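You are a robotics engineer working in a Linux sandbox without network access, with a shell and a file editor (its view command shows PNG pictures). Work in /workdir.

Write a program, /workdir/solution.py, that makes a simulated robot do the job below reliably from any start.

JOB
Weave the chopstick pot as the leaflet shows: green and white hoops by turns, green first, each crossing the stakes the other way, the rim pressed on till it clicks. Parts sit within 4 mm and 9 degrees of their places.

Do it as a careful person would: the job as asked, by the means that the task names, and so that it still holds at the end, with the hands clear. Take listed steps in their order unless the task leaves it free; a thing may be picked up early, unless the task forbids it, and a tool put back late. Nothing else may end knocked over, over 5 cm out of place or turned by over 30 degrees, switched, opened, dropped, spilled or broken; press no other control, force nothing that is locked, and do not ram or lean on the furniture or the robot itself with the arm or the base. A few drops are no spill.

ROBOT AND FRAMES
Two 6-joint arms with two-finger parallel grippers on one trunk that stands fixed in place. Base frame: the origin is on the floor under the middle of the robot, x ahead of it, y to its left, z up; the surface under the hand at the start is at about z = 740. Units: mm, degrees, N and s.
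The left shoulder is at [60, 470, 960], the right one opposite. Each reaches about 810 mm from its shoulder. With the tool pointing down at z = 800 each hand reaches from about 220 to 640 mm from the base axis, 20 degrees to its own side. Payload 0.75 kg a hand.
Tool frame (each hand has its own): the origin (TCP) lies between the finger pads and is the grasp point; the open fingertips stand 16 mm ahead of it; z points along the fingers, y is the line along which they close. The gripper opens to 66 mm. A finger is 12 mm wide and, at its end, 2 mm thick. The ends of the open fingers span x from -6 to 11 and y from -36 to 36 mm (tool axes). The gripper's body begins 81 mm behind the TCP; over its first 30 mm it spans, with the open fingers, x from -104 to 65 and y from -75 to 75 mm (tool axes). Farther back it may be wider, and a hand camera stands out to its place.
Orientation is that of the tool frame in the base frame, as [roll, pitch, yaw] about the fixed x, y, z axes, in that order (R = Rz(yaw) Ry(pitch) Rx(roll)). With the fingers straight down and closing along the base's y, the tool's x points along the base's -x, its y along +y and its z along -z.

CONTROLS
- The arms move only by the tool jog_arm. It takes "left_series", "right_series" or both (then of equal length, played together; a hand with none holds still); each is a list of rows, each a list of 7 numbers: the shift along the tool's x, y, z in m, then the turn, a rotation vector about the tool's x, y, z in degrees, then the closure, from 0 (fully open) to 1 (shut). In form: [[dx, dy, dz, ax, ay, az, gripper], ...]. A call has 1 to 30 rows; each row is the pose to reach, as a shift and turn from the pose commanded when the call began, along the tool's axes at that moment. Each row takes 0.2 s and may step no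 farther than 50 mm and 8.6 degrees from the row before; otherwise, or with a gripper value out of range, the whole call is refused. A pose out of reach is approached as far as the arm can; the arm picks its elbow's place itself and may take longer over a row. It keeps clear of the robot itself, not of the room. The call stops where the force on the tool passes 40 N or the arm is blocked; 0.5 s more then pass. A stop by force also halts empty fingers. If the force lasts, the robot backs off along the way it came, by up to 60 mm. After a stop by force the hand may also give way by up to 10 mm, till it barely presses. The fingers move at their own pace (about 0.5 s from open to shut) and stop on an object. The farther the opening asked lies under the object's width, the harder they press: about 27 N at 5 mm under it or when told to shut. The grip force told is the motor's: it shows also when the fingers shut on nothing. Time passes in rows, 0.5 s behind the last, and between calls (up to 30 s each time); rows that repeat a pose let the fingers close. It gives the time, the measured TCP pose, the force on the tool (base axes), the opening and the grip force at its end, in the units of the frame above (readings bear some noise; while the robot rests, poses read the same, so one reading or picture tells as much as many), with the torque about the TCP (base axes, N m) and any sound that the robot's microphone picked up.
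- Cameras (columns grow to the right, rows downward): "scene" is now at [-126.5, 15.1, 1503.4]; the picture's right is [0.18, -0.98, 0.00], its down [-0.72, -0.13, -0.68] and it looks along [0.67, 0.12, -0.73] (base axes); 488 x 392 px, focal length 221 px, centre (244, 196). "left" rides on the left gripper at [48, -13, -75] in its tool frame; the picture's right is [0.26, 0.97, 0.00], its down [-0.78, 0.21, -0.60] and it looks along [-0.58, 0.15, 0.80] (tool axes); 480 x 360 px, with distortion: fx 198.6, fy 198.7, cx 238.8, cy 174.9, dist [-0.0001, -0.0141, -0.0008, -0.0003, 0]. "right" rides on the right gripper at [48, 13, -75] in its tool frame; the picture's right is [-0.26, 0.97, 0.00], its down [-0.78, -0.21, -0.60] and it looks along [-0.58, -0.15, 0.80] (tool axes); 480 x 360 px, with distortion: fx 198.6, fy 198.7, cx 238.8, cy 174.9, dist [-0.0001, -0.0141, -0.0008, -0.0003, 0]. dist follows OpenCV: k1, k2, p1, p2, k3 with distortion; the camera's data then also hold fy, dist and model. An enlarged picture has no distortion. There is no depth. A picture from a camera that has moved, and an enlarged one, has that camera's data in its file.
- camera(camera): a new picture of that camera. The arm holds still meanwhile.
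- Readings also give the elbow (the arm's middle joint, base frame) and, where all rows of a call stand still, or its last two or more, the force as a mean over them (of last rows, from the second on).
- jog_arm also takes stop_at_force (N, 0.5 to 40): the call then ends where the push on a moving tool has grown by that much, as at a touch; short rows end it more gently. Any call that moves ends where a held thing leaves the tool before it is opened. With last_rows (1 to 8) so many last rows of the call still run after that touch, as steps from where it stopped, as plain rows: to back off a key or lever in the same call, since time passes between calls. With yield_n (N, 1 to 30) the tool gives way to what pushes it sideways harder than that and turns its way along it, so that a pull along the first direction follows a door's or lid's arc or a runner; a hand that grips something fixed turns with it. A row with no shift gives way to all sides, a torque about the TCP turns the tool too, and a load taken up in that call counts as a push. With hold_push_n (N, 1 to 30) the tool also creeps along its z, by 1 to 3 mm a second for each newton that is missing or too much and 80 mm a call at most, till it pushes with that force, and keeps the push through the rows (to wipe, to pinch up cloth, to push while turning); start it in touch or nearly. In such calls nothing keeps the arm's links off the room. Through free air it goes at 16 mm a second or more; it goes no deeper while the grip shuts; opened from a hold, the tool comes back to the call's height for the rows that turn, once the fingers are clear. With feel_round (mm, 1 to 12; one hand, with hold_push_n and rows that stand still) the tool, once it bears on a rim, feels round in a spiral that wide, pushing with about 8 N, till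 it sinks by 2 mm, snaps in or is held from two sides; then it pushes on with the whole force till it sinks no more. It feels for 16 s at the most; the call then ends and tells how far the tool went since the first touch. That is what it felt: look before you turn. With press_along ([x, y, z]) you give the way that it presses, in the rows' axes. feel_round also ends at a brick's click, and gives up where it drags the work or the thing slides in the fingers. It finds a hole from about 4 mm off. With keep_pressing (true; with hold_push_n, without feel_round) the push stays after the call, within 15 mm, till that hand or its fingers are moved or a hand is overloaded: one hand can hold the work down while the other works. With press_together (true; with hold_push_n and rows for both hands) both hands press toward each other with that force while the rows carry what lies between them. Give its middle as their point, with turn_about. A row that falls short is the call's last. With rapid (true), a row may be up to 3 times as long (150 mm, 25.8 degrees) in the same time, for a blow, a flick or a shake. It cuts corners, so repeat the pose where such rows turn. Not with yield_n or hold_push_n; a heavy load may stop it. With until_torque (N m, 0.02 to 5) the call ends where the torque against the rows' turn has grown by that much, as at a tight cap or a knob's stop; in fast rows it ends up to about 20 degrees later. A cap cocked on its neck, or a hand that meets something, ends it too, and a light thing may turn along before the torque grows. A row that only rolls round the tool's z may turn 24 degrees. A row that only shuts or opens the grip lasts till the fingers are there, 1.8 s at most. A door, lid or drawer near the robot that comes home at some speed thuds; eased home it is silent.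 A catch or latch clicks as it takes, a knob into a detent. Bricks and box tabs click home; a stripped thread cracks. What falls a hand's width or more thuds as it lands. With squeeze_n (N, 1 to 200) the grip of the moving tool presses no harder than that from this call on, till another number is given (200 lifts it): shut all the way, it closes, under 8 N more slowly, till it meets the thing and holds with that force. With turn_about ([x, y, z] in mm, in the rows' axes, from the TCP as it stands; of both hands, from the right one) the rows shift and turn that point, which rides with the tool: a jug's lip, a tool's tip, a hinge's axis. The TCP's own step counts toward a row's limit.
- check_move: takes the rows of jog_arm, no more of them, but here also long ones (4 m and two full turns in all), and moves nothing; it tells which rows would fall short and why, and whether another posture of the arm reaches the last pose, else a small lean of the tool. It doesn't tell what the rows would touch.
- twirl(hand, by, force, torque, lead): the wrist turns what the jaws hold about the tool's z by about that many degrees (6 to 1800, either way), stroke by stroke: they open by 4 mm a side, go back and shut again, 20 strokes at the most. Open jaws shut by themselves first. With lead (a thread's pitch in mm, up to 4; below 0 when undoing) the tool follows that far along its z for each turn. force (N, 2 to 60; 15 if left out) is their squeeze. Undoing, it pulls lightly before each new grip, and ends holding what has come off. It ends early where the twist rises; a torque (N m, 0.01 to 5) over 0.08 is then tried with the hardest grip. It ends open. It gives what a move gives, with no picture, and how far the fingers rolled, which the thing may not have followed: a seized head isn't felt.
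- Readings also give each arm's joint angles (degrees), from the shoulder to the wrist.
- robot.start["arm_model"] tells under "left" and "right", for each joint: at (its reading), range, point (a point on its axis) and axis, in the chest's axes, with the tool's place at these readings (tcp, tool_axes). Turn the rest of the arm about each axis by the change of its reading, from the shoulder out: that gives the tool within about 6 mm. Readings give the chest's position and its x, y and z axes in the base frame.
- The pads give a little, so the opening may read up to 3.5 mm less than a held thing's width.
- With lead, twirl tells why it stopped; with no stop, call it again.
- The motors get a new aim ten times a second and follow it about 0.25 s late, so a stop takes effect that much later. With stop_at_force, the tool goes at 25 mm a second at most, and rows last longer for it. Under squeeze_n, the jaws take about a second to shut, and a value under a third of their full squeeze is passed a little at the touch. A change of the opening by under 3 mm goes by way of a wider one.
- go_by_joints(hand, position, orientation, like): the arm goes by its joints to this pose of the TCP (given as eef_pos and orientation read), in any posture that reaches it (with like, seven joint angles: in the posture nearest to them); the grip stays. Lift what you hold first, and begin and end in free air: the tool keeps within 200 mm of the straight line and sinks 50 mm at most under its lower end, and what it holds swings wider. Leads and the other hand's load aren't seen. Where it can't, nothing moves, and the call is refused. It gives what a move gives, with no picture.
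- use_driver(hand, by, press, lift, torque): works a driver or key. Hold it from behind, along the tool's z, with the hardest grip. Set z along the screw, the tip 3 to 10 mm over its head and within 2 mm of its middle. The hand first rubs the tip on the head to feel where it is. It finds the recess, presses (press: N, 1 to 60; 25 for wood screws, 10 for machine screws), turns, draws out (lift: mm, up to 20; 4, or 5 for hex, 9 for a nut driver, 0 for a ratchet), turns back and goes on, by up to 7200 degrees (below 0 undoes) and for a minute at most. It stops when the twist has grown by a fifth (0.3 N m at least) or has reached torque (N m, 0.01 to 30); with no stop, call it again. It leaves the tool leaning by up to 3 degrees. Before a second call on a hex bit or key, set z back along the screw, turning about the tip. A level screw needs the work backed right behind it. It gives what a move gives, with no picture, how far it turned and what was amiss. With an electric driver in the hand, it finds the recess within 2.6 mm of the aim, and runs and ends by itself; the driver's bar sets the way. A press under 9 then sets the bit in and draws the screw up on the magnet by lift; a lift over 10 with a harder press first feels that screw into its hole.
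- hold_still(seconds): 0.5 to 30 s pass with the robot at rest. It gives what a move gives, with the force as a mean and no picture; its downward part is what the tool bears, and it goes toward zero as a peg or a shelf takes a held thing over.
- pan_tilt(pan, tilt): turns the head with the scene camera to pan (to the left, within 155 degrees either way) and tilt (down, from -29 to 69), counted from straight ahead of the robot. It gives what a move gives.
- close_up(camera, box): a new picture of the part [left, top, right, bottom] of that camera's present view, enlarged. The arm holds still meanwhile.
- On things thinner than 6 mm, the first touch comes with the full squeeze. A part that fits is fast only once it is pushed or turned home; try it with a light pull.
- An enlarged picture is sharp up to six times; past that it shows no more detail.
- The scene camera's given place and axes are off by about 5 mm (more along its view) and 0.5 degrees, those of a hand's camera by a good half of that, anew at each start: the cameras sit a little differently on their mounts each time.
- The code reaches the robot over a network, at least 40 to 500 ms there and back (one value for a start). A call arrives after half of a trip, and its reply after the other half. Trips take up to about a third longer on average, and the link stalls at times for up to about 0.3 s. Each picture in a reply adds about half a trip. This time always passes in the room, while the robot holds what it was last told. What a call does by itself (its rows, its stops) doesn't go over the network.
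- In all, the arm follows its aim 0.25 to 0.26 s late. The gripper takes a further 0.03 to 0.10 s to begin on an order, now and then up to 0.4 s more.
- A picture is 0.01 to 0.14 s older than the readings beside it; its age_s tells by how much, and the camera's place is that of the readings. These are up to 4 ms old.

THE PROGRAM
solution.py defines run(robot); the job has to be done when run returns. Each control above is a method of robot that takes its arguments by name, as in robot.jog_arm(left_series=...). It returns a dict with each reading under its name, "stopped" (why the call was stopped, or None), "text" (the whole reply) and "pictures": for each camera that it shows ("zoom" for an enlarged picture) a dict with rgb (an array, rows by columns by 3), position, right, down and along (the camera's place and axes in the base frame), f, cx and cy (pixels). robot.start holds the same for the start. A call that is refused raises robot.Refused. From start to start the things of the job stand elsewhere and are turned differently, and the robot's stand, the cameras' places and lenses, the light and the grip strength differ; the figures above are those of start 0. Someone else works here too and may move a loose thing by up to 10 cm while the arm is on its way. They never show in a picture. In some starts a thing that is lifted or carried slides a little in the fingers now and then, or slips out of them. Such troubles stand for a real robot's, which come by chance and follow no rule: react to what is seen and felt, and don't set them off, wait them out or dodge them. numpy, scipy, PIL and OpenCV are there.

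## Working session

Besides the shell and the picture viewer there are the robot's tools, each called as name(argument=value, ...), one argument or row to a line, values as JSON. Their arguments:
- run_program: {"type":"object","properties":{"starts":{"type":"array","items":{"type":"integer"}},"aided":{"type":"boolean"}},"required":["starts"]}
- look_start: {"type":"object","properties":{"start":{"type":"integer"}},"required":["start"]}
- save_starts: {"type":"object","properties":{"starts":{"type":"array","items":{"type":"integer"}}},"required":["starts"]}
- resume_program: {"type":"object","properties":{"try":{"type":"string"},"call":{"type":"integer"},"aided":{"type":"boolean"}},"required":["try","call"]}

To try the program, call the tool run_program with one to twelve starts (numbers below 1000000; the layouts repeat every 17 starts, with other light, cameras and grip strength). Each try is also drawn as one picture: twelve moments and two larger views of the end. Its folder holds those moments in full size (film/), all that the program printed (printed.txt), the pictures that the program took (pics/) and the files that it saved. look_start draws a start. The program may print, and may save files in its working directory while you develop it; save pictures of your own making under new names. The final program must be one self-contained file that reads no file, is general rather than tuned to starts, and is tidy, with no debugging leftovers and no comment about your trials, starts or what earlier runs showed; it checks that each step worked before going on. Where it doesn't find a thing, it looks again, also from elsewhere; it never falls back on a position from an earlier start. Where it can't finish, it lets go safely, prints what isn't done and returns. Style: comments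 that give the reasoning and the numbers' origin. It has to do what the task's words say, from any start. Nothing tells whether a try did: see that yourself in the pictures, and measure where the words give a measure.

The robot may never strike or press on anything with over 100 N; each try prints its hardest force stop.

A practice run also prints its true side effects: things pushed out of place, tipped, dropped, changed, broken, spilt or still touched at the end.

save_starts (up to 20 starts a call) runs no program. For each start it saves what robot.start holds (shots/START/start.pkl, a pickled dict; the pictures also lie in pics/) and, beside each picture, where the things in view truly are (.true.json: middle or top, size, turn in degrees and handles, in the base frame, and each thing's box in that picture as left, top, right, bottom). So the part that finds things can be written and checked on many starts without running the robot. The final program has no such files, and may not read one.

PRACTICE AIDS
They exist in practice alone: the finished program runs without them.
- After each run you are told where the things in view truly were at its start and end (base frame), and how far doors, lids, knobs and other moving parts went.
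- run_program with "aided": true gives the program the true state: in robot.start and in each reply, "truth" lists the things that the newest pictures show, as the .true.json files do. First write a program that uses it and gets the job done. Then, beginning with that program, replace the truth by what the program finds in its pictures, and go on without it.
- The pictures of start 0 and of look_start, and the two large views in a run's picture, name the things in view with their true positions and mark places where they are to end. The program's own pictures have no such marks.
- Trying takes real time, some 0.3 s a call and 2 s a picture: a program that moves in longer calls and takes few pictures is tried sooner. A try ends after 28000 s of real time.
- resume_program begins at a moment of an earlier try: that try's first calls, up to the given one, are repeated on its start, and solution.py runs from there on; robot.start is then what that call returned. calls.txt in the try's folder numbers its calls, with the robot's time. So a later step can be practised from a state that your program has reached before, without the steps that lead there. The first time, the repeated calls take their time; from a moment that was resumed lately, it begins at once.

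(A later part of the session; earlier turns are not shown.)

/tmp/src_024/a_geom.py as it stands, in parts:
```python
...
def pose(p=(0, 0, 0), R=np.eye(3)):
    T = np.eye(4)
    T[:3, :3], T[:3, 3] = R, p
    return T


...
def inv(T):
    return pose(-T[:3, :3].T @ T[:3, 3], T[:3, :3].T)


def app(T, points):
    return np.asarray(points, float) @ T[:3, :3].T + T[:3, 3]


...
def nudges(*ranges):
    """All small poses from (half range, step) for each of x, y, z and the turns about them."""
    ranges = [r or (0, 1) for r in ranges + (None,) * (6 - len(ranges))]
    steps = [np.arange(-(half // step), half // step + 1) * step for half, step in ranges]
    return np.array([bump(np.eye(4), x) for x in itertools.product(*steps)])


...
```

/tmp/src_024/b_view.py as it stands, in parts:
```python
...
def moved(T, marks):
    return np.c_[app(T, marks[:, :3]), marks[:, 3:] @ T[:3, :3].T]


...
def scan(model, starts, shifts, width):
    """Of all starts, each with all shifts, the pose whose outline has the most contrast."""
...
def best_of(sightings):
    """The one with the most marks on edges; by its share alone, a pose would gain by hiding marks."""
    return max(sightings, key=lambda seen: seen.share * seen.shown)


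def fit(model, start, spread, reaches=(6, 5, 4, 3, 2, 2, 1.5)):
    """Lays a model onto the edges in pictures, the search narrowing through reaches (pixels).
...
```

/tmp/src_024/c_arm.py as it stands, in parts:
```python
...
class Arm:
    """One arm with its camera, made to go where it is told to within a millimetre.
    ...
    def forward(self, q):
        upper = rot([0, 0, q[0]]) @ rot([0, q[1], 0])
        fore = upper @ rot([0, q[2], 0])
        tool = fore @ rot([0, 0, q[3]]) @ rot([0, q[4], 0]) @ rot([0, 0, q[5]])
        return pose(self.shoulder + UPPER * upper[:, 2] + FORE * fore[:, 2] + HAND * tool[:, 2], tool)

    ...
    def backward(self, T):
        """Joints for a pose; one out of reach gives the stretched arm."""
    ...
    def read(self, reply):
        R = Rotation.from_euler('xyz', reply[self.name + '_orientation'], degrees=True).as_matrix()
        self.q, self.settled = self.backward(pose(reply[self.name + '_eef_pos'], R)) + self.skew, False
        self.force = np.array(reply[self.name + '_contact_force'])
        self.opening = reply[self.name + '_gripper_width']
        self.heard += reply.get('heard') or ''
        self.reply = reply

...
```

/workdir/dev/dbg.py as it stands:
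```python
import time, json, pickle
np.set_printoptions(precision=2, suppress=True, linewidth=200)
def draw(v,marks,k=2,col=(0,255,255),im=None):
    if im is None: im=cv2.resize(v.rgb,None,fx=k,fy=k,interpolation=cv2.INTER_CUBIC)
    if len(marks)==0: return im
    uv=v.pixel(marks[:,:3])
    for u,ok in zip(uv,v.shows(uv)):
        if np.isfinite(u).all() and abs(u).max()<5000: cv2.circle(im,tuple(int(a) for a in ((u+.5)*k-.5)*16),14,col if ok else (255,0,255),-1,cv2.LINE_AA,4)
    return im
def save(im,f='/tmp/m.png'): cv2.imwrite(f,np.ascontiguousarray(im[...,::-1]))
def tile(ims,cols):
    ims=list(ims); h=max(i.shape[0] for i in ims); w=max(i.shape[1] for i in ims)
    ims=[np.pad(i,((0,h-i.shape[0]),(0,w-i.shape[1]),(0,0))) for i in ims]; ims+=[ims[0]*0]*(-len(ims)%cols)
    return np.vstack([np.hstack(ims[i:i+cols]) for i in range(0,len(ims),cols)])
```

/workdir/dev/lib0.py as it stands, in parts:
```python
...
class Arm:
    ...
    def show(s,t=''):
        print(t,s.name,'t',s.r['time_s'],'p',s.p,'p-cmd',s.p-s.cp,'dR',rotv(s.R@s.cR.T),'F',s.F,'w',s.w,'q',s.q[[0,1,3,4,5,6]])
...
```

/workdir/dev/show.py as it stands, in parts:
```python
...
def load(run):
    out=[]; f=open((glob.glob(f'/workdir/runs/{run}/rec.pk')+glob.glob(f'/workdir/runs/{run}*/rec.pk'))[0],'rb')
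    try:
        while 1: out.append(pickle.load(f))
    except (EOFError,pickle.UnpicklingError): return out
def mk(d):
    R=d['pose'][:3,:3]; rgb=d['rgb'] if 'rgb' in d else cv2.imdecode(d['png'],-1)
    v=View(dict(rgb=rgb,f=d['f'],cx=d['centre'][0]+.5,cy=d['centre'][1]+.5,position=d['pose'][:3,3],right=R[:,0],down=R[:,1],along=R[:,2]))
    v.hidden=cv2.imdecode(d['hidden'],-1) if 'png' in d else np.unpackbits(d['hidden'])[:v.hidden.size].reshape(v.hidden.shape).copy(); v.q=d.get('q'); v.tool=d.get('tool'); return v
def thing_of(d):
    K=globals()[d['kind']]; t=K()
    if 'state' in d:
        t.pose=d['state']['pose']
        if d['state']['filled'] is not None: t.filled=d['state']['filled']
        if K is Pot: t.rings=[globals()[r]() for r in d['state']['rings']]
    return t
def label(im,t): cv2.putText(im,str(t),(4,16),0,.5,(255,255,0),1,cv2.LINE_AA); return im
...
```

View /tmp/m.png

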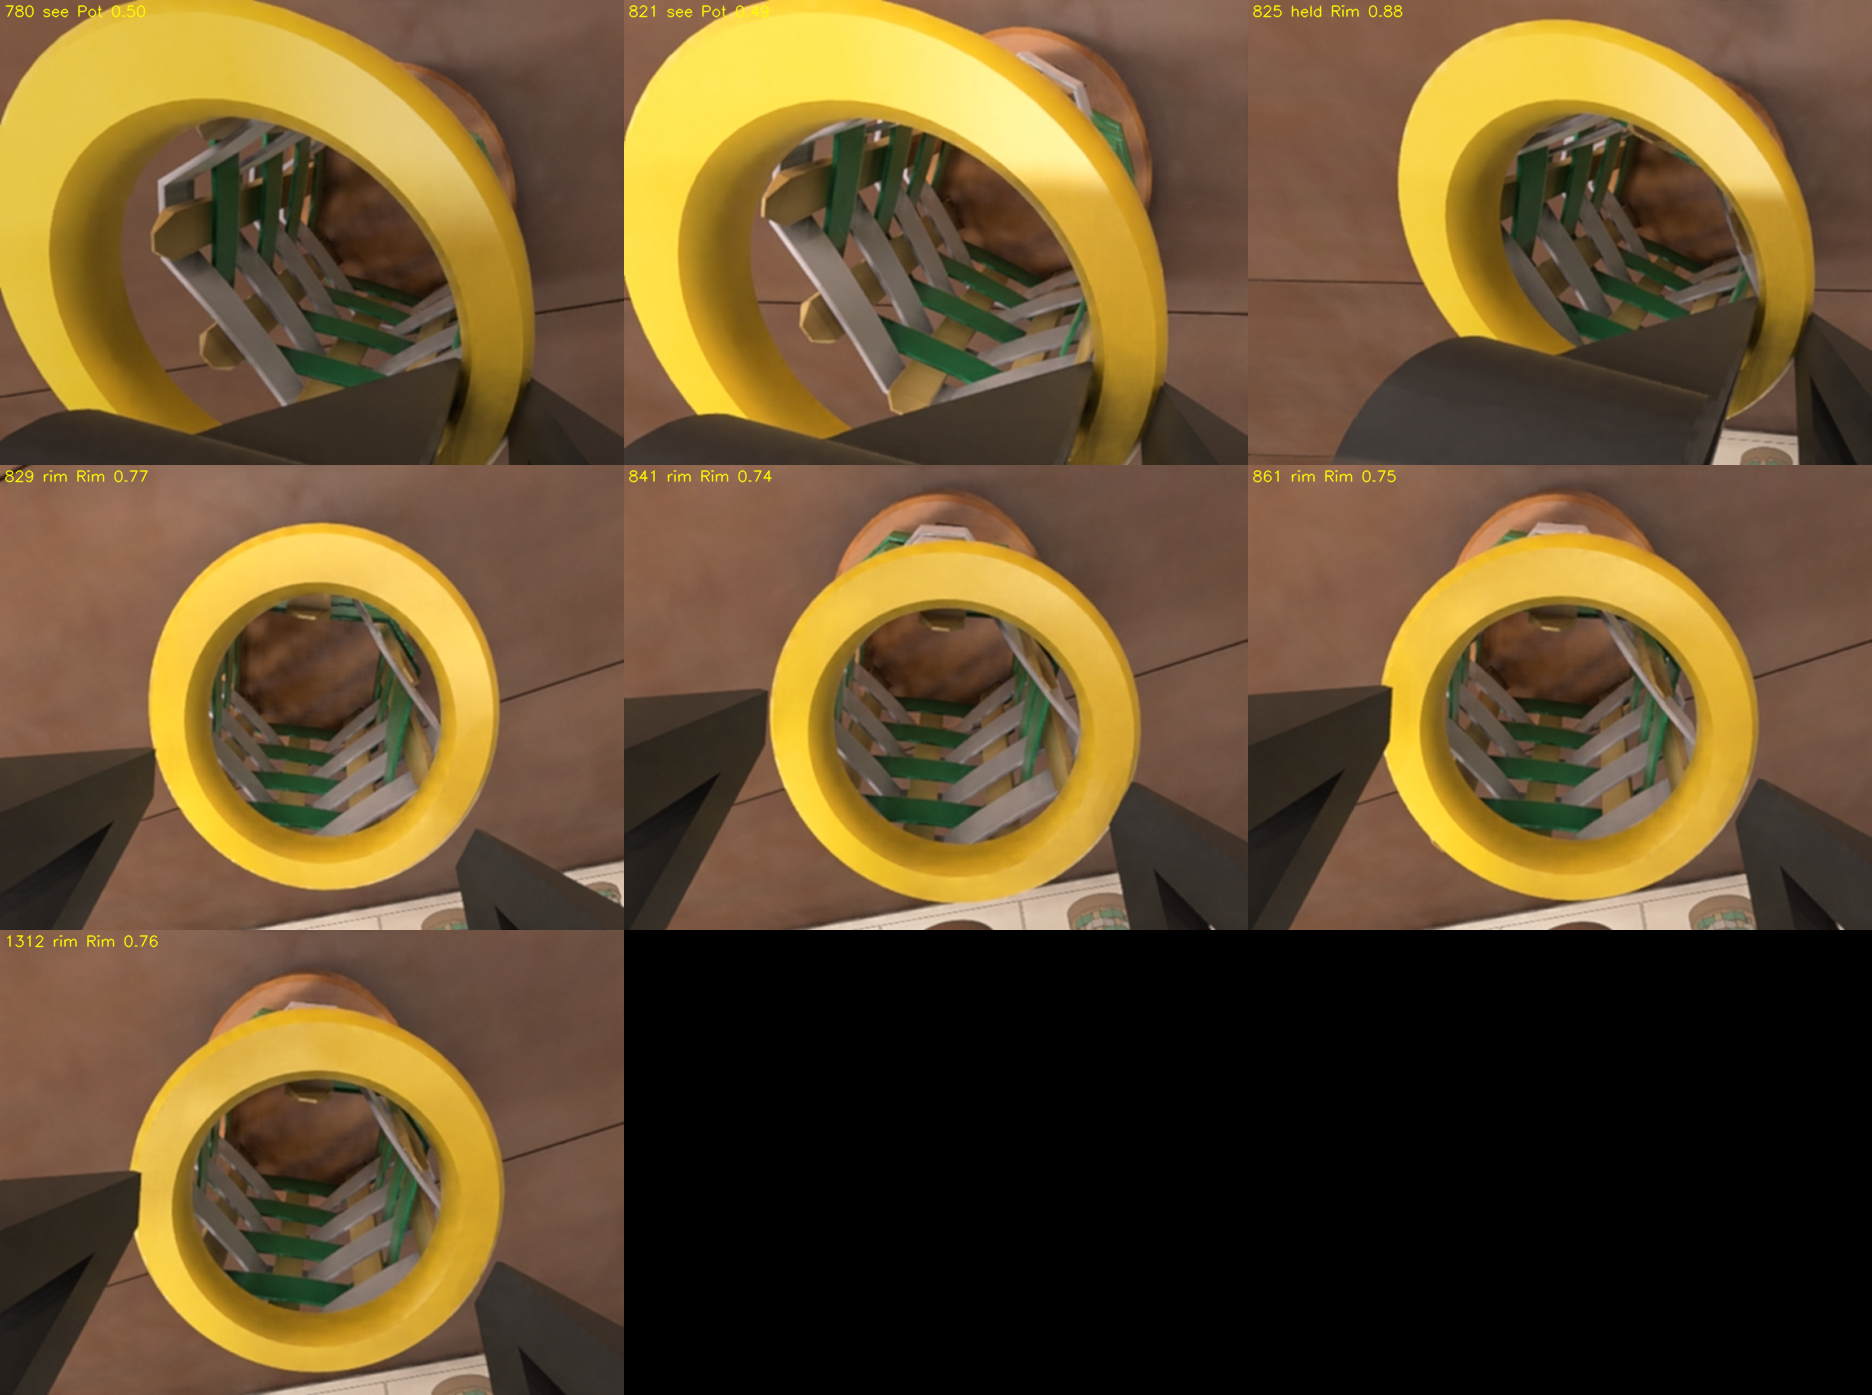

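```bash
cd /workdir && python3 dev/show.py 024_start27 "(t=='see' and c in (780,783,792,804,806,821))" 3 1.3
```

```text
6
```

View /tmp/m.png

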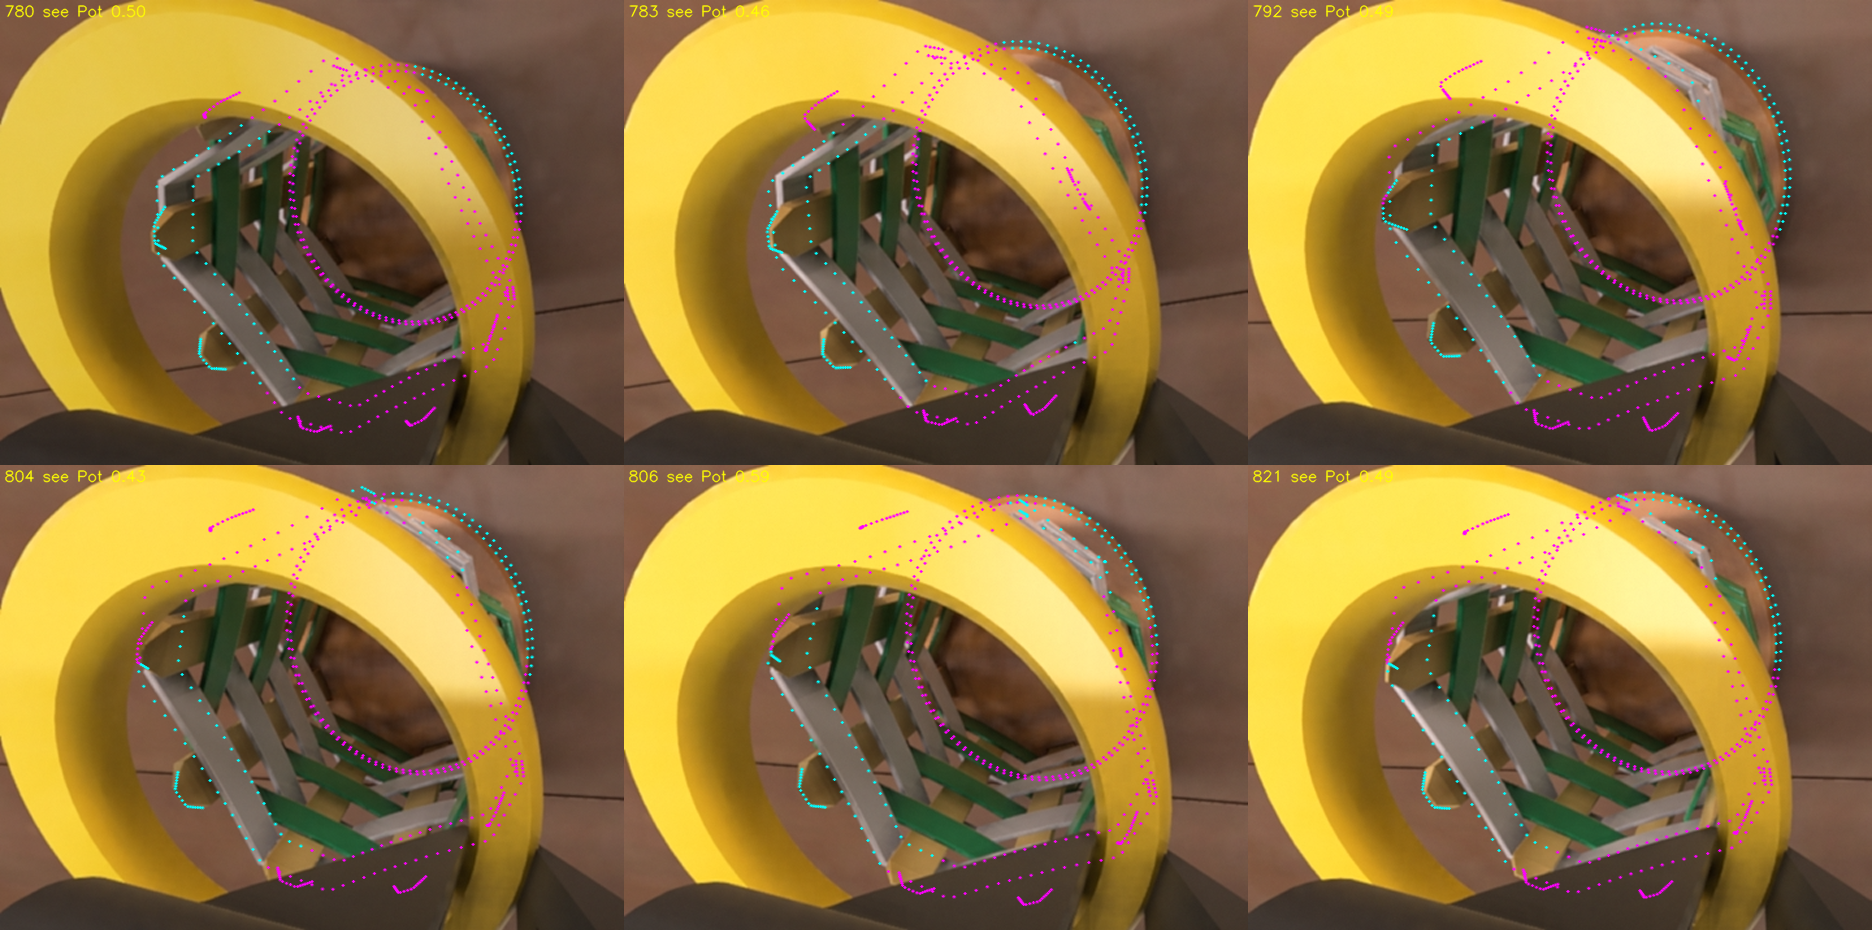

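```bash
cd /workdir && cat > dev/rim_bench.py <<'EOF'
exec(open('/workdir/dev/show.py').read().split("if __name__")[0])
arm=Arm.__new__(Arm); arm.shoulder=np.array([60,470,960.])
ims=[]
for run in sys.argv[1:]:
    R=load(run); first=[i for i,d in enumerate(R) if d['tag']=='hoop'][-1]
    i0=max(i for i in range(first) if R[i]['tag']=='see' and R[i]['kind']=='Pot')
    sees=[d for d in R[first:] if d['tag']=='see' and d['kind']=='Pot' and len(d['state']['rings'])==8]
    d0=sees[0]; P=d0['T0']; err=arm.backward(d0['tool'])-d0['q']
    out=[]
    for d in sees:
        v=mk(d); mount=inv(d['tool'])@d['pose']; old=v.pose; v.pose=arm.forward(d['q']+err)@mount
        pot=thing_of(d); pot.pose=P
        model=pot.model(v,P)
        T=scan(model,[P],nudges((5,.7),(5,.7)),.7)
        s=best_of([fit(pot.model(v,X),X,(3,3,.05,.02,.02,.03),(8,6,4,3,2,2)) for X in (T,P)])
        free=v.pose@inv(old)@d['T']
        tips=lambda X:app(inv(P)@X,[0,0,129])[:2]
        out.append('%d:%s|%s %.2f/%.2f'%(d['call'],tips(s.pose).round(1),tips(free).round(1),s.share,d['share']))
        if d in (sees[0],sees[-1]):
            im=cv2.resize(v.rgb,None,fx=1,fy=1)
            for vv,mo,_ in pot.model(v,s.pose): draw(vv,moved(s.pose,mo(s.pose,vv)),1,im=im)
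            ims.append(label(im,run+' %d'%d['call']))
    print(run,*out[:7],'...',out[-1],sep='  ')
save(tile(ims[:16],4))
EOF
sed -i 's/if d in (sees\[0\],sees\[-1\]):/if d is sees[-1]:/' dev/rim_bench.py
python3 dev/rim_bench.py 024_start27 024_start11 024_start19 024_start0 024_start9 024_start14 024_start16 024_start18 024_start21 024_start23 024_start29 024_start30 | sed 's/\[ */[/g; s/  */ /g'
```

```text
024_start27 780:[0.5 0.5]|[0.5 1.1] 0.43/0.50 783:[0.3 0.9]|[-0.8 -1. ] 0.41/0.46 789:[0.1 0.7]|[-1. -0.5] 0.37/0.44 792:[0.2 0.6]|[-0.7 -0.5] 0.41/0.49 799:[0.3 0.5]|[0.3 -0.7] 0.41/0.48 804:[0.3 0.8]|[-0.9 -0.1] 0.41/0.43 806:[-0.3 0.5]|[-0.5 2.7] 0.39/0.59 ... 821:[0.8 0.8]|[-1.2 8.3] 0.37/0.49
024_start11 754:[0.6 1.2]|[5.5 2.5] 0.51/0.67 757:[0.1 0.9]|[3.4 2.4] 0.47/0.59 761:[-0. 0.9]|[-0. 1.3] 0.49/0.47 767:[0.6 0.9]|[4.7 1.6] 0.59/0.70 769:[-0.1 0.8]|[4.3 1.8] 0.39/0.56 774:[1.4 1.2]|[6.1 3.8] 0.42/0.60 776:[0.5 0.9]|[3. 0.8] 0.58/0.46 ... 849:[0.3 0.4]|[0.9 0.4] 0.57/0.66
024_start19 811:[-0.7 0.4]|[-1.4 2.7] 0.49/0.74 814:[-0.6 0.3]|[-0.3 -0.5] 0.49/0.73 816:[-3.3 0.7]|[-0.1 0. ] 0.54/0.67 820:[-3.2 0.8]|[0.3 0.1] 0.50/0.71 823:[-3.1 0.8]|[0.8 1.7] 0.55/0.70 829:[-0.9 0.6]|[0.7 4.7] 0.53/0.78 834:[-1. 0.4]|[0.5 6.2] 0.50/0.76 ... 871:[-0.3 0.4]|[0.5 0.4] 0.48/0.73
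024_start0 828:[-4. -4.2]|[-1.7 -3.3] 0.31/0.71 831:[-3.6 -4.3]|[-1.1 -3.5] 0.32/0.76 833:[-3.7 -4.5]|[-0.8 -3.7] 0.35/0.72 837:[-3.9 -4.2]|[-0.9 -3.6] 0.32/0.72 ... 837:[-3.9 -4.2]|[-0.9 -3.6] 0.32/0.72
024_start9 717:[-1.1 -1. ]|[-1.4 -0.7] 0.47/0.61 720:[-1. -1.1]|[-1.1 -1.1] 0.45/0.67 726:[-1.2 -0.9]|[-2.1 -1.4] 0.46/0.56 729:[-1.1 -0.9]|[-2. -1.4] 0.47/0.66 736:[1.1 -2.4]|[-1.4 -0.9] 0.65/0.71 740:[1.3 -2.4]|[-0.5 -0.6] 0.66/0.71 744:[1.2 -2.2]|[-0.7 -0.3] 0.69/0.75 ... 744:[1.2 -2.2]|[-0.7 -0.3] 0.69/0.75
024_start14 792:[0.7 0.1]|[-0.3 1.1] 0.68/0.76 795:[0.5 0. ]|[-0.3 0.8] 0.65/0.77 799:[0.6 0. ]|[-0.3 1.1] 0.63/0.79 801:[0.8 0.1]|[-0.1 1.2] 0.64/0.78 ... 801:[0.8 0.1]|[-0.1 1.2] 0.64/0.78
024_start16 626:[-2. -2.4]|[-1.6 -3.1] 0.41/0.48 629:[-1.8 -2.5]|[-1.3 -3.2] 0.40/0.45 631:[-1.7 -2.1]|[-1.3 -2.8] 0.41/0.53 ... 631:[-1.7 -2.1]|[-1.3 -2.8] 0.41/0.53
024_start18 837:[-1. 2.1]|[-1.5 2.7] 0.53/0.66 840:[-1.1 2. ]|[-2.1 1.8] 0.65/0.66 844:[-0.6 2.2]|[-1.1 2.2] 0.37/0.67 848:[-0.6 2.1]|[-1.4 2.9] 0.43/0.68 854:[-0.8 2. ]|[-1.7 2.9] 0.45/0.65 856:[-0.6 2.1]|[-1.5 2.9] 0.45/0.69 863:[-0.7 1.6]|[-2.1 0.6] 0.49/0.73 ... 922:[-0.2 1.9]|[-0.8 1. ] 0.37/0.63
024_start21 630:[-1.5 1.4]|[-1.1 2. ] 0.59/0.69 633:[-1.7 1.6]|[-1.4 1.7] 0.60/0.73 636:[-1.7 1.4]|[-1.2 1.7] 0.64/0.76 ... 636:[-1.7 1.4]|[-1.2 1.7] 0.64/0.76
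024_start23 671:[0. 0.9]|[0.6 -1.2] 0.53/0.63 674:[0.2 1. ]|[0.6 -0. ] 0.50/0.68 677:[0.4 0.8]|[1.3 0.1] 0.61/0.65 ... 677:[0.4 0.8]|[1.3 0.1] 0.61/0.65
024_start29 747:[0.1 0.8]|[0.7 -0.1] 0.57/0.62 750:[0.3 0.9]|[0.7 -0.3] 0.59/0.74 755:[0.2 0.8]|[-0.6 0.4] 0.69/0.76 760:[0.6 0.9]|[-1.1 2.9] 0.64/0.70 764:[0.4 1.1]|[-1.2 3.1] 0.60/0.73 ... 764:[0.4 1.1]|[-1.2 3.1] 0.60/0.73
024_start30 728:[-2.2 -0.2]|[-1.7 0.6] 0.29/0.51 731:[-1.7 -0. ]|[-1.4 0.5] 0.35/0.52 733:[-2. -0.6]|[-1.3 0.2] 0.29/0.52 735:[-2. -1.]|[-2.8 -0.1] 0.26/0.57 737:[-1.8 0.1]|[-2.7 0.2] 0.24/0.56 ... 737:[-1.8 0.1]|[-2.7 0.2] 0.24/0.56
```

View /tmp/m.png

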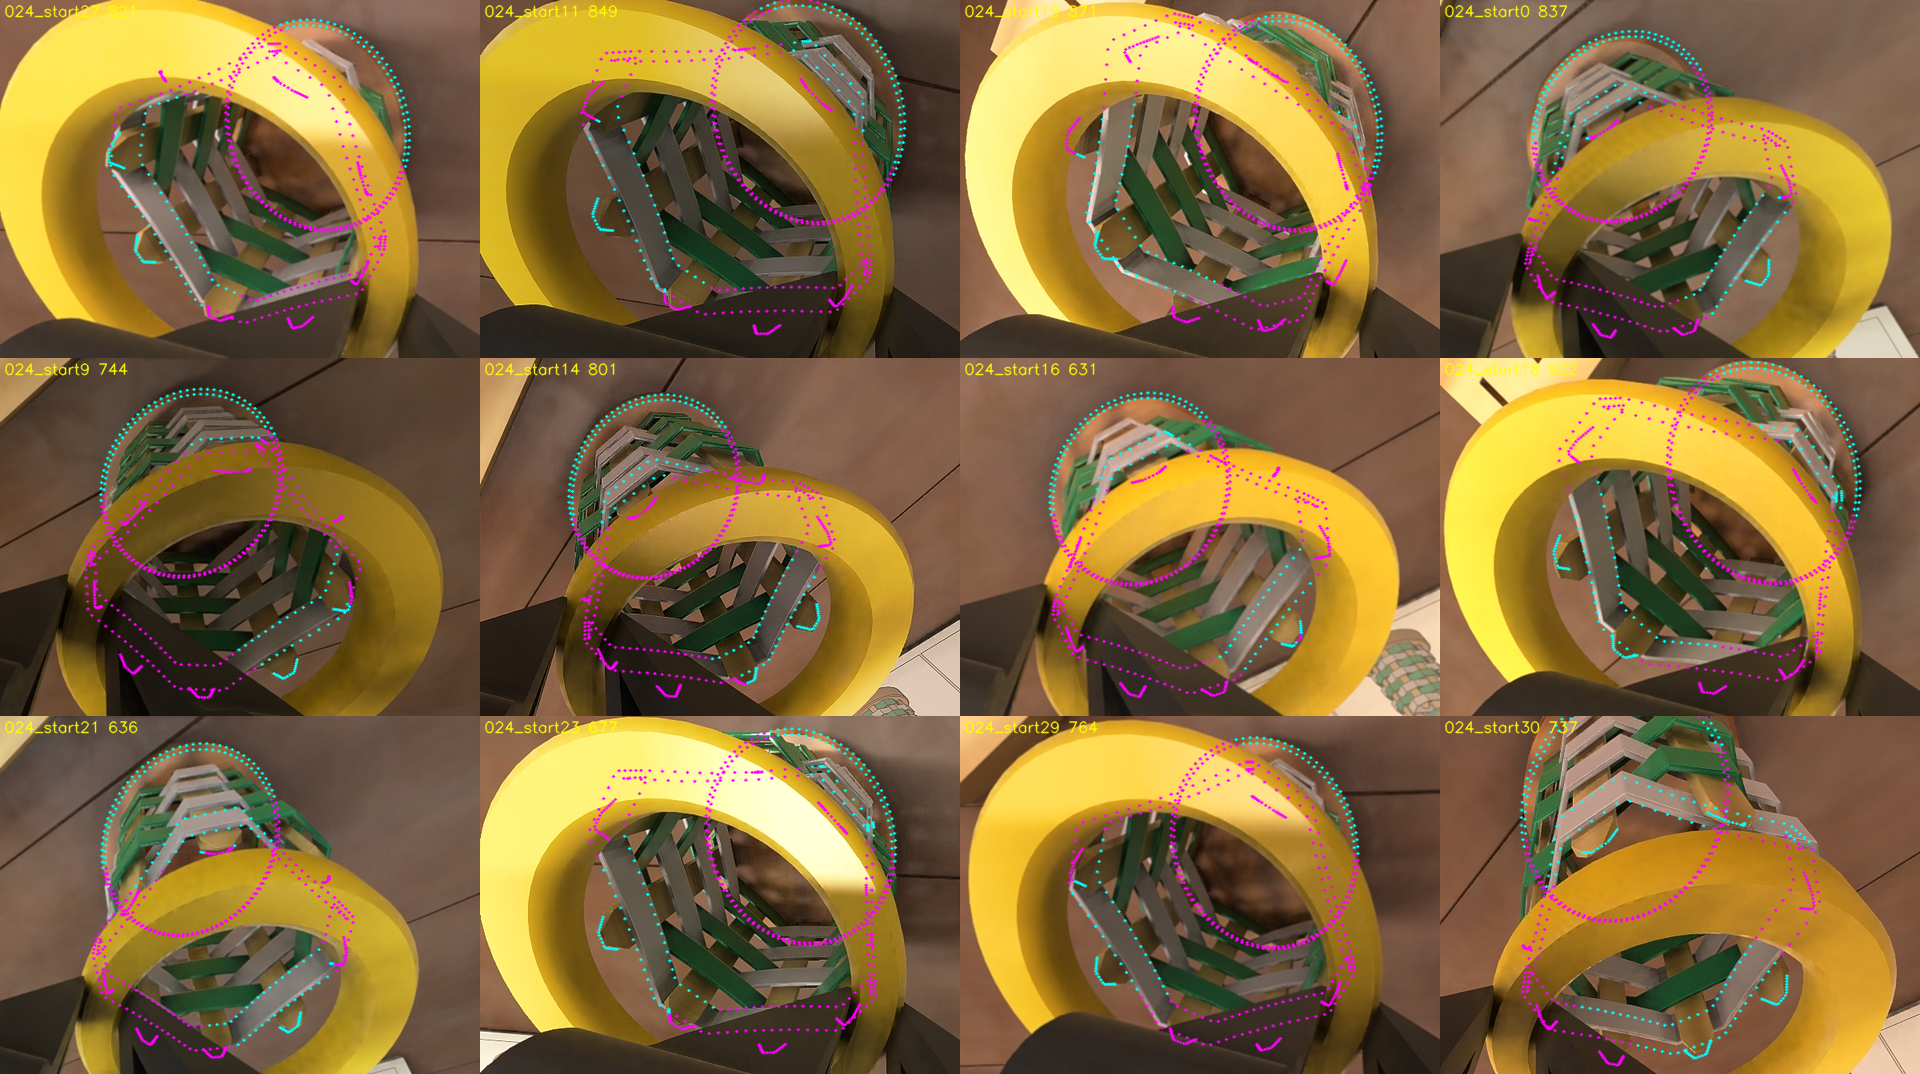

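```bash
cd /workdir && for d in runs/024_*; do echo "$(basename $d) presses $(grep -c '  press ' $d/log.txt) hoops: $(grep '    hoop ' $d/log.txt | awk '{printf "%s ",$NF}') tamps $(grep -c tamped $d/log.txt) blocked $(grep -c blocked $d/log.txt) tops $(grep -A3 'pressed 18' $d/log.txt | grep ' top ' | awk '{print $NF}' | sort -n | head -1)"; done; for s in 18 19; do echo == $s; grep -v " trim" runs/024_start$s/log.txt | grep -B9 "TROUBLE the rim is not in" | cut -c1-150; done
```

```text
024_start0 presses 1 hoops: 0.79 0.74 0.71 0.64 0.71 0.56 0.57 0.66 0.68 0.79  tamps 0 blocked 3 tops 0.72
024_start11 presses 1 hoops: 0.88 0.81 0.82 0.79 0.82 0.68 0.68 0.67  tamps 0 blocked 2 tops 0.7
024_start14 presses 1 hoops: 0.97 0.9 0.81 0.8 0.8 0.84 0.8 0.68  tamps 0 blocked 2 tops 0.79
024_start16 presses 1 hoops: 0.98 0.68 0.81 0.9 0.86 0.72 0.7 0.79  tamps 0 blocked 2 tops 0.8
024_start18 presses 1 hoops: 0.95 0.76 0.81 0.82 0.92 0.71 0.67 0.8  tamps 0 blocked 2 tops 0.65
024_start19 presses 1 hoops: 0.9 0.72 0.79 0.83 0.8 0.71 0.8 0.84  tamps 0 blocked 3 tops 0.69
024_start21 presses 1 hoops: 0.95 0.68 0.8 0.94 0.78 0.8 0.69 0.74  tamps 0 blocked 1 tops 0.72
024_start23 presses 1 hoops: 0.95 0.77 0.8 0.67 0.77 0.73 0.85 0.88  tamps 0 blocked 0 tops 0.7
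024_start27 presses 72 hoops: 0.93 0.74 0.83 0.66 0.71 0.73 0.73 0.74  tamps 0 blocked 4 tops 0.79
024_start29 presses 1 hoops: 0.93 0.76 0.71 0.74 0.73 0.84 0.76 0.76  tamps 0 blocked 3 tops 0.72
024_start30 presses 1 hoops: 0.87 0.69 0.8 0.86 0.84 0.91 0.65 0.7  tamps 0 blocked 1 tops 0.61
024_start9 presses 3 hoops: 0.93 0.87 0.61 0.81 0.74 0.78 0.69 0.8  tamps 0 blocked 3 tops 0.72
== 18
 788  1704     hoop 8 [ 0.07 -0.09  0.06  0.49  1.05  0.09] 0.8
 788  1704 --- step
 788  1704   options [np.float64(inf), np.float64(147.0), np.float64(155.0), inf, np.float64(149.0)]
 788  1704 take rim right True lean 22.0 [ 37.06  77.01  28.   -12.97  57.69  33.34]
 792  1719     see right rim [585.11 -44.28 753.69   0.81  -0.46   0.11] moved [-2.7  11.44  4.52  1.23 -0.85 -0.08] 0.93 [ 1.8   0.08  1.12 -0.59 -2.
 794  1722     see right rim [583.6  -45.21 753.92   0.32  -0.39   0.34] moved [-1.   -0.15 -1.07 -0.45 -0.05  0.11] 0.84 [ 1.74 -0.23  1.45 -0.46 -2.
 800  1735   at [ 4.59 -1.22  2.12  0.14  0.69 -0.06]
 802  1738   at [ 1.83 -0.38  1.44  0.09  0.1   0.13]
 804  1741   at [ 2.03 -0.61  2.24  0.24  0.39  0.22]
 807  1745 TROUBLE the rim is not in the fingers
== 19
 758  1785 rise right [-0.02  1.3  -0.32  0.07 -0.12  0.15]
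 758  1785 --- step
 758  1785   options [np.float64(inf), np.float64(113.0), np.float64(126.0), np.float64(155.0), np.float64(151.0)]
 758  1785 take rim right True lean 22.0 [ 36.07  70.2   42.39 -16.26  49.62  36.06]
 760  1792     see right rim [564.41 -61.55 753.98  -0.18  -0.74   3.95] moved [-0.26 -1.7   0.26 -0.07 -0.26  0.02] 0.84 [ 3.05 -0.31  1.2   3.16 -2.
 762  1795     see right rim [563.97 -61.91 754.06  -0.1   -0.28   4.24] moved [-0.49 -0.95 -0.43 -0.01  0.52  0.36] 0.85 [ 3.09 -0.35  1.22  3.15 -2.
 764  1800   at [ 1.57 -0.95  1.29  0.29  0.01 -0.06]
 766  1804   at [ 1.94 -0.41  1.22  0.19  0.41  0.2 ]
 768  1807   at [ 2.19 -0.33  1.31  0.09  0.19 -0.06]
 771  1812 TROUBLE the rim is not in the fingers
```

```bash
cd /workdir && for d in runs/024_*; do grep -v " trim" $d/log.txt | grep -B2 -A6 "does not reach" | grep -E "take |drag |see " | sed "s/^/$(basename $d | cut -c10-) /" | sed -E 's/\] moved/] m/; s/\[ +/[/g; s/ +/ /g' | cut -c1-118; done | head -64
```

```text
11 403 827 take white hoop left False lean 19.64 [-45.68 77.15 27.32 -8.51 57.54 -90.67]
11 405 843 see left white hoop [533.65 -42.59 754.62 0.51 0.4 6.79] m [-8.52 -7.46 1.04 0.68 0.46 -0.64] 0.89 [2.05 0.
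11 407 850 take white hoop left True lean 21.52 [-46.52 77.5 26.54 -4.38 56.11 -47.6 ]
11 409 860 see left white hoop [534.41 -42.12 754.61 0.19 0.62 6.75] m [0.04 0.85 -0.71 -0.28 0.5 -0.06] 0.79 [2. 0.24
11 731 1612 take rim left False lean 15.0 [-38.78 77.04 26.19 9.3 66.92 -45.55]
11 733 1619 see left rim [593.91 83.15 754.11 -0.01 -0.09 -0.15] m [2. -5.15 -1.34 0.11 0.04 0.13] 0.94 [2.06 0.4 0.17
11 735 1625 take rim left False lean 15.0 [-39.51 77.8 25.2 9.5 67.41 133.62]
11 738 1636 see left rim [597.16 83.44 753.66 -0.99 -0.68 -0.22] m [3.7 -0.31 0.29 -1.16 -0.66 -0.05] 0.96 [2.04 0.44 
14 447 1072 take white hoop left False lean 12.78 [-65.18 75.67 29.01 -10.98 66.26 -105.14]
14 452 1095 see left white hoop [356.04 -149.11 755.77 1.73 -0.15 85.22] m [4.79 -38.64 1.77 1.05 -1.28 0.59] 0.86 [-0
14 454 1104 take white hoop right True lean 0.0 [51.47 42.56 93.35 -0.42 43.85 -33.14]
14 459 1126 see right white hoop [319.02 -154.4 754.61 -0.91 0.51 83.68] m [-8.84 36.89 -4.02 -0.89 2.25 -1.06] 0.92 [
14 473 1161 take white hoop left False lean 0.0 [-57.51 77.48 24.19 -5.9 81.12 16.75]
14 478 1180 see left white hoop [439.33 6.03 754.26 -0.33 -0.19 154.97] m [-27.37 -23.54 0.34 -0.43 0.29 1.37] 0.85 [-
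14 480 1189 take white hoop left False lean 8.0 [-53.54 72.01 35.68 -8.33 67.44 20.46]
14 482 1201 see left white hoop [440.98 4.49 754.54 0.88 -0.25 155.24] m [-0.43 0.63 -0.24 0.14 -1.23 -0.04] 0.86 [-0.
16 599 1270 take rim left True lean 22.0 [-42.09 77.51 26.71 14.4 57.21 -39.96]
16 601 1279 see left rim [569.55 19.7 753.78 -0.3 -0.59 -0.45] m [3.63 -3.23 -3.09 -0.29 -0.67 0.11] 0.82 [-0.11 0.28 
16 603 1286 drag rim left [569.55 19.7 ] [405. 115.] lean 30.0
16 605 1291 see left rim [573.15 16.89 754.19 0.15 0.27 0.35] m [0.73 -0.72 -0.74 1.11 1.27 0.15] 0.91 [-0.11 0.59 -0.
18 423 849 take white hoop left False lean 15.0 [-64.44 77.9 24.62 0.49 60.28 -8.63]
18 425 865 see left white hoop [331.79 -151.82 754.68 0.58 -0.3 80.92] m [-8.11 -4.97 1.44 0.41 -0.86 -2.51] 0.79 [-0.
18 427 871 take white hoop right True lean 0.0 [42.89 41.3 96.62 1.36 43.37 2.58]
18 430 890 see right white hoop [324.57 -146.66 754.69 -0.82 0.03 82.16] m [2.14 9.39 -0.41 -0.34 1.18 1.65] 0.82 [1.8
18 744 1598 take white hoop left False lean 10.0 [-66.2 73.2 33.31 -4.63 61.37 -75.24]
18 748 1612 see left white hoop [330.04 -139.48 754.66 0.68 -0.27 147.39] m [-12.93 5.85 -0.33 -0.1 -0.56 -2.2 ] 0.82 
18 750 1619 take white hoop left False lean 18.0 [-65.4 69.85 41.4 -8.51 49.66 109.99]
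18 753 1636 see left white hoop [329.64 -139.62 754.54 0.11 -0.55 147.24] m [-0.2 -0.18 -0.04 -0.47 0.48 -0.13] 0.69 [
19 442 985 take white hoop left False lean 0.0 [-66.12 67.27 45.03 0.4 66.58 -26.46]
19 445 994 see left white hoop [296.83 -97.48 754.38 1.28 0.47 2.25] m [15.2 -23.34 0.66 1.47 0.43 -6.57] 0.92 [0.24 0
19 447 1002 take white hoop left False lean 8.0 [-66.05 69.1 41.42 3.57 62.44 -21.11]
19 449 1007 see left white hoop [297.33 -98.82 754.64 0.68 0.12 2.21] m [0.14 0.35 0.26 -0.4 -0.26 -0.18] 0.81 [0.2 0.
19 753 1760 take rim right True lean 12.0 [36.41 76.38 28.32 -12.19 69.54 52.05]
19 756 1778 see right rim [564.92 -60.18 753.91 -0.08 -0.46 4.01] m [6.71 1.15 -7.89 -0.69 -0.08 -0.25] 0.94 [2.97 -0.
19 758 1785 take rim right True lean 22.0 [36.07 70.2 42.39 -16.26 49.62 36.06]
19 760 1792 see right rim [564.41 -61.55 753.98 -0.18 -0.74 3.95] m [-0.26 -1.7 0.26 -0.07 -0.26 0.02] 0.84 [3.05 -0.3
21 468 1077 take white hoop left False lean 0.0 [-61. 72.18 34.37 -2.98 71.11 116.81]
21 474 1096 see left white hoop [384.55 -8.99 753.72 0.74 -2.19 -42.21] m [19.9 13.11 1.08 2.28 -0.91 2.73] 0.86 [0.11
21 476 1104 take white hoop left False lean 0.0 [-60.61 70.88 37.75 -0.92 69.08 30.62]
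21 478 1111 see left white hoop [385.31 -10.86 754.56 0.56 0.57 -41.9 ] m [-1.16 -0.3 -0.2 -1.2 3.12 -0.25] 0.87 [0.02
21 544 1261 take white hoop left False lean 0.0 [-60.96 72.3 34.89 -3.19 70.56 -0.51]
21 548 1276 see left white hoop [384.57 -7.65 755.12 0.32 1.14 82.35] m [0.63 -22.55 2. 1.73 -0.47 2.83] 0.92 [-0.04 0
21 550 1284 take white hoop left True lean 0.0 [-58.77 65.37 48.1 -4.72 65.71 42.02]
21 552 1295 see left white hoop [387.27 -10.4 754.53 0.65 -0.55 81.8 ] m [1. -1.91 -1.9 -0.74 -2.05 0.05] 0.73 [0.07 0
29 709 1438 take rim left False lean 15.0 [-49.85 77.49 25.32 5.02 65.3 144.66]
29 712 1448 see left rim [511.18 35.79 754.32 -0.28 -1.85 -4.08] m [4.15 -2.31 -2.86 0.16 -1.62 -0.01] 0.91 [-0.12 0.4
29 714 1454 take rim left True lean 22.0 [-51.27 73.64 35.36 13.5 53.55 -42.23]
29 717 1466 see left rim [509.02 35.67 754.09 0.52 -0.23 -3.44] m [-2.13 0.92 -0.1 1.11 1.68 0.16] 0.88 [-0.13 0.51 -0
30 545 1104 take white hoop left False lean 8.0 [-66.39 71.63 36.89 9.8 62.06 -41.37]
30 550 1118 see left white hoop [347.02 -69.48 754.84 -0.25 0.98 16.41] m [-5.58 -20.71 1.06 1.12 2.03 -0.32] 0.92 [-0
30 552 1124 take white hoop left False lean 0.0 [-62.15 71.88 35.7 1.59 70.55 56.78]
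30 554 1131 see left white hoop [347.98 -71.12 754.62 1.07 -0.24 15.7 ] m [3.39 0.76 -1.02 1.64 -1.9 0.34] 0.93 [-0.33
9 365 764 take white hoop left False lean 19.64 [-55.11 77.14 27.64 7.9 56.47 -84.45]
9 368 780 see left white hoop [481.4 -102.51 755.78 1.77 0.42 74.38] m [-13.3 -7.29 2.56 1.76 -0.66 2.6 ] 0.8 [-0.05 0
9 370 788 take white hoop right True lean 0.0 [36.9 63.83 52.24 -0.41 62.12 2.76]
9 374 809 see right white hoop [475.26 -84.54 754.75 -1.13 1.58 72.47] m [12.09 11.25 -1.41 -1.2 2.91 -2.09] 0.91 [0.2
9 388 840 take white hoop left False lean 8.0 [-55.83 72.83 34.06 7.11 68.21 128.93]
9 394 860 see left white hoop [443.53 -0.19 754.6 -0.74 -1.6 35.95] m [-0.97 -16.76 1.06 -1.47 -2.73 2.2 ] 0.87 [-0.02
9 396 868 take white hoop left False lean 8.0 [-52.59 70.12 39.99 -2.99 63.53 49.88]
9 398 876 see left white hoop [444.37 -2.67 754.73 0.92 -0.04 35.94] m [-0.63 0.15 -0.03 2.45 0.93 0.04] 0.79 [-0.02 0
9 551 1248 take white hoop left True lean 12.0 [-55.86 70.22 39.94 8.49 59.1 -32.74]
9 557 1271 see left white hoop [443.32 -2.94 754.62 0.23 0.9 -26.04] m [13.7 -10.57 1.04 0.64 1.12 1.69] 0.8 [-0.04 0.
9 559 1279 take white hoop left False lean 8.0 [-53.48 76.44 26.77 -1.28 70.39 19.96]
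9 561 1283 see left white hoop [443.41 -2.15 754.5 0.18 0.43 -26.26] m [-0.5 1.28 -0.92 0.17 -0.42 -0.05] 0.77 [-0.04 
```

```bash
cd /workdir; ls; wc -l src/*; cat build.sh; cat /tmp/ed.py; diff -r src /tmp/src_024 && echo same
```

```text
__pycache__
build.sh
dev
pics
runs
shots
solution.py
src
start0
  127 src/a_geom.py
  230 src/b_view.py
  345 src/c_arm.py
  327 src/d_parts.py
  805 src/e_job.py
 1834 total
#!/bin/bash
# dev build; extra python lines as arguments
cd /workdir
( cat src/a_geom.py src/b_view.py src/c_arm.py src/d_parts.py dev/dbg.py dev/rec.py; grep -v '#F$' src/e_job.py; cat dev/tail.py; for l in "$@"; do echo "$l"; done ) > solution.py
python3 -m py_compile solution.py
def sub(f,a,b,n=1):
    s=open(f).read(); assert s.count(a)>=1,(f,a); assert n!=1 or s.count(a)==1,(f,a,s.count(a)); open(f,'w').write(s.replace(a,b))
def between(f,a,b,new):
    s=open(f).read(); i=s.index(a); j=s.index(b,i) if b else len(s); open(f,'w').write(s[:i]+new+s[j:])
A='/workdir/src/c_arm.py'; B='/workdir/src/b_view.py'; D='/workdir/src/d_parts.py'; E='/workdir/src/e_job.py'; G='/workdir/src/a_geom.py'
same
```

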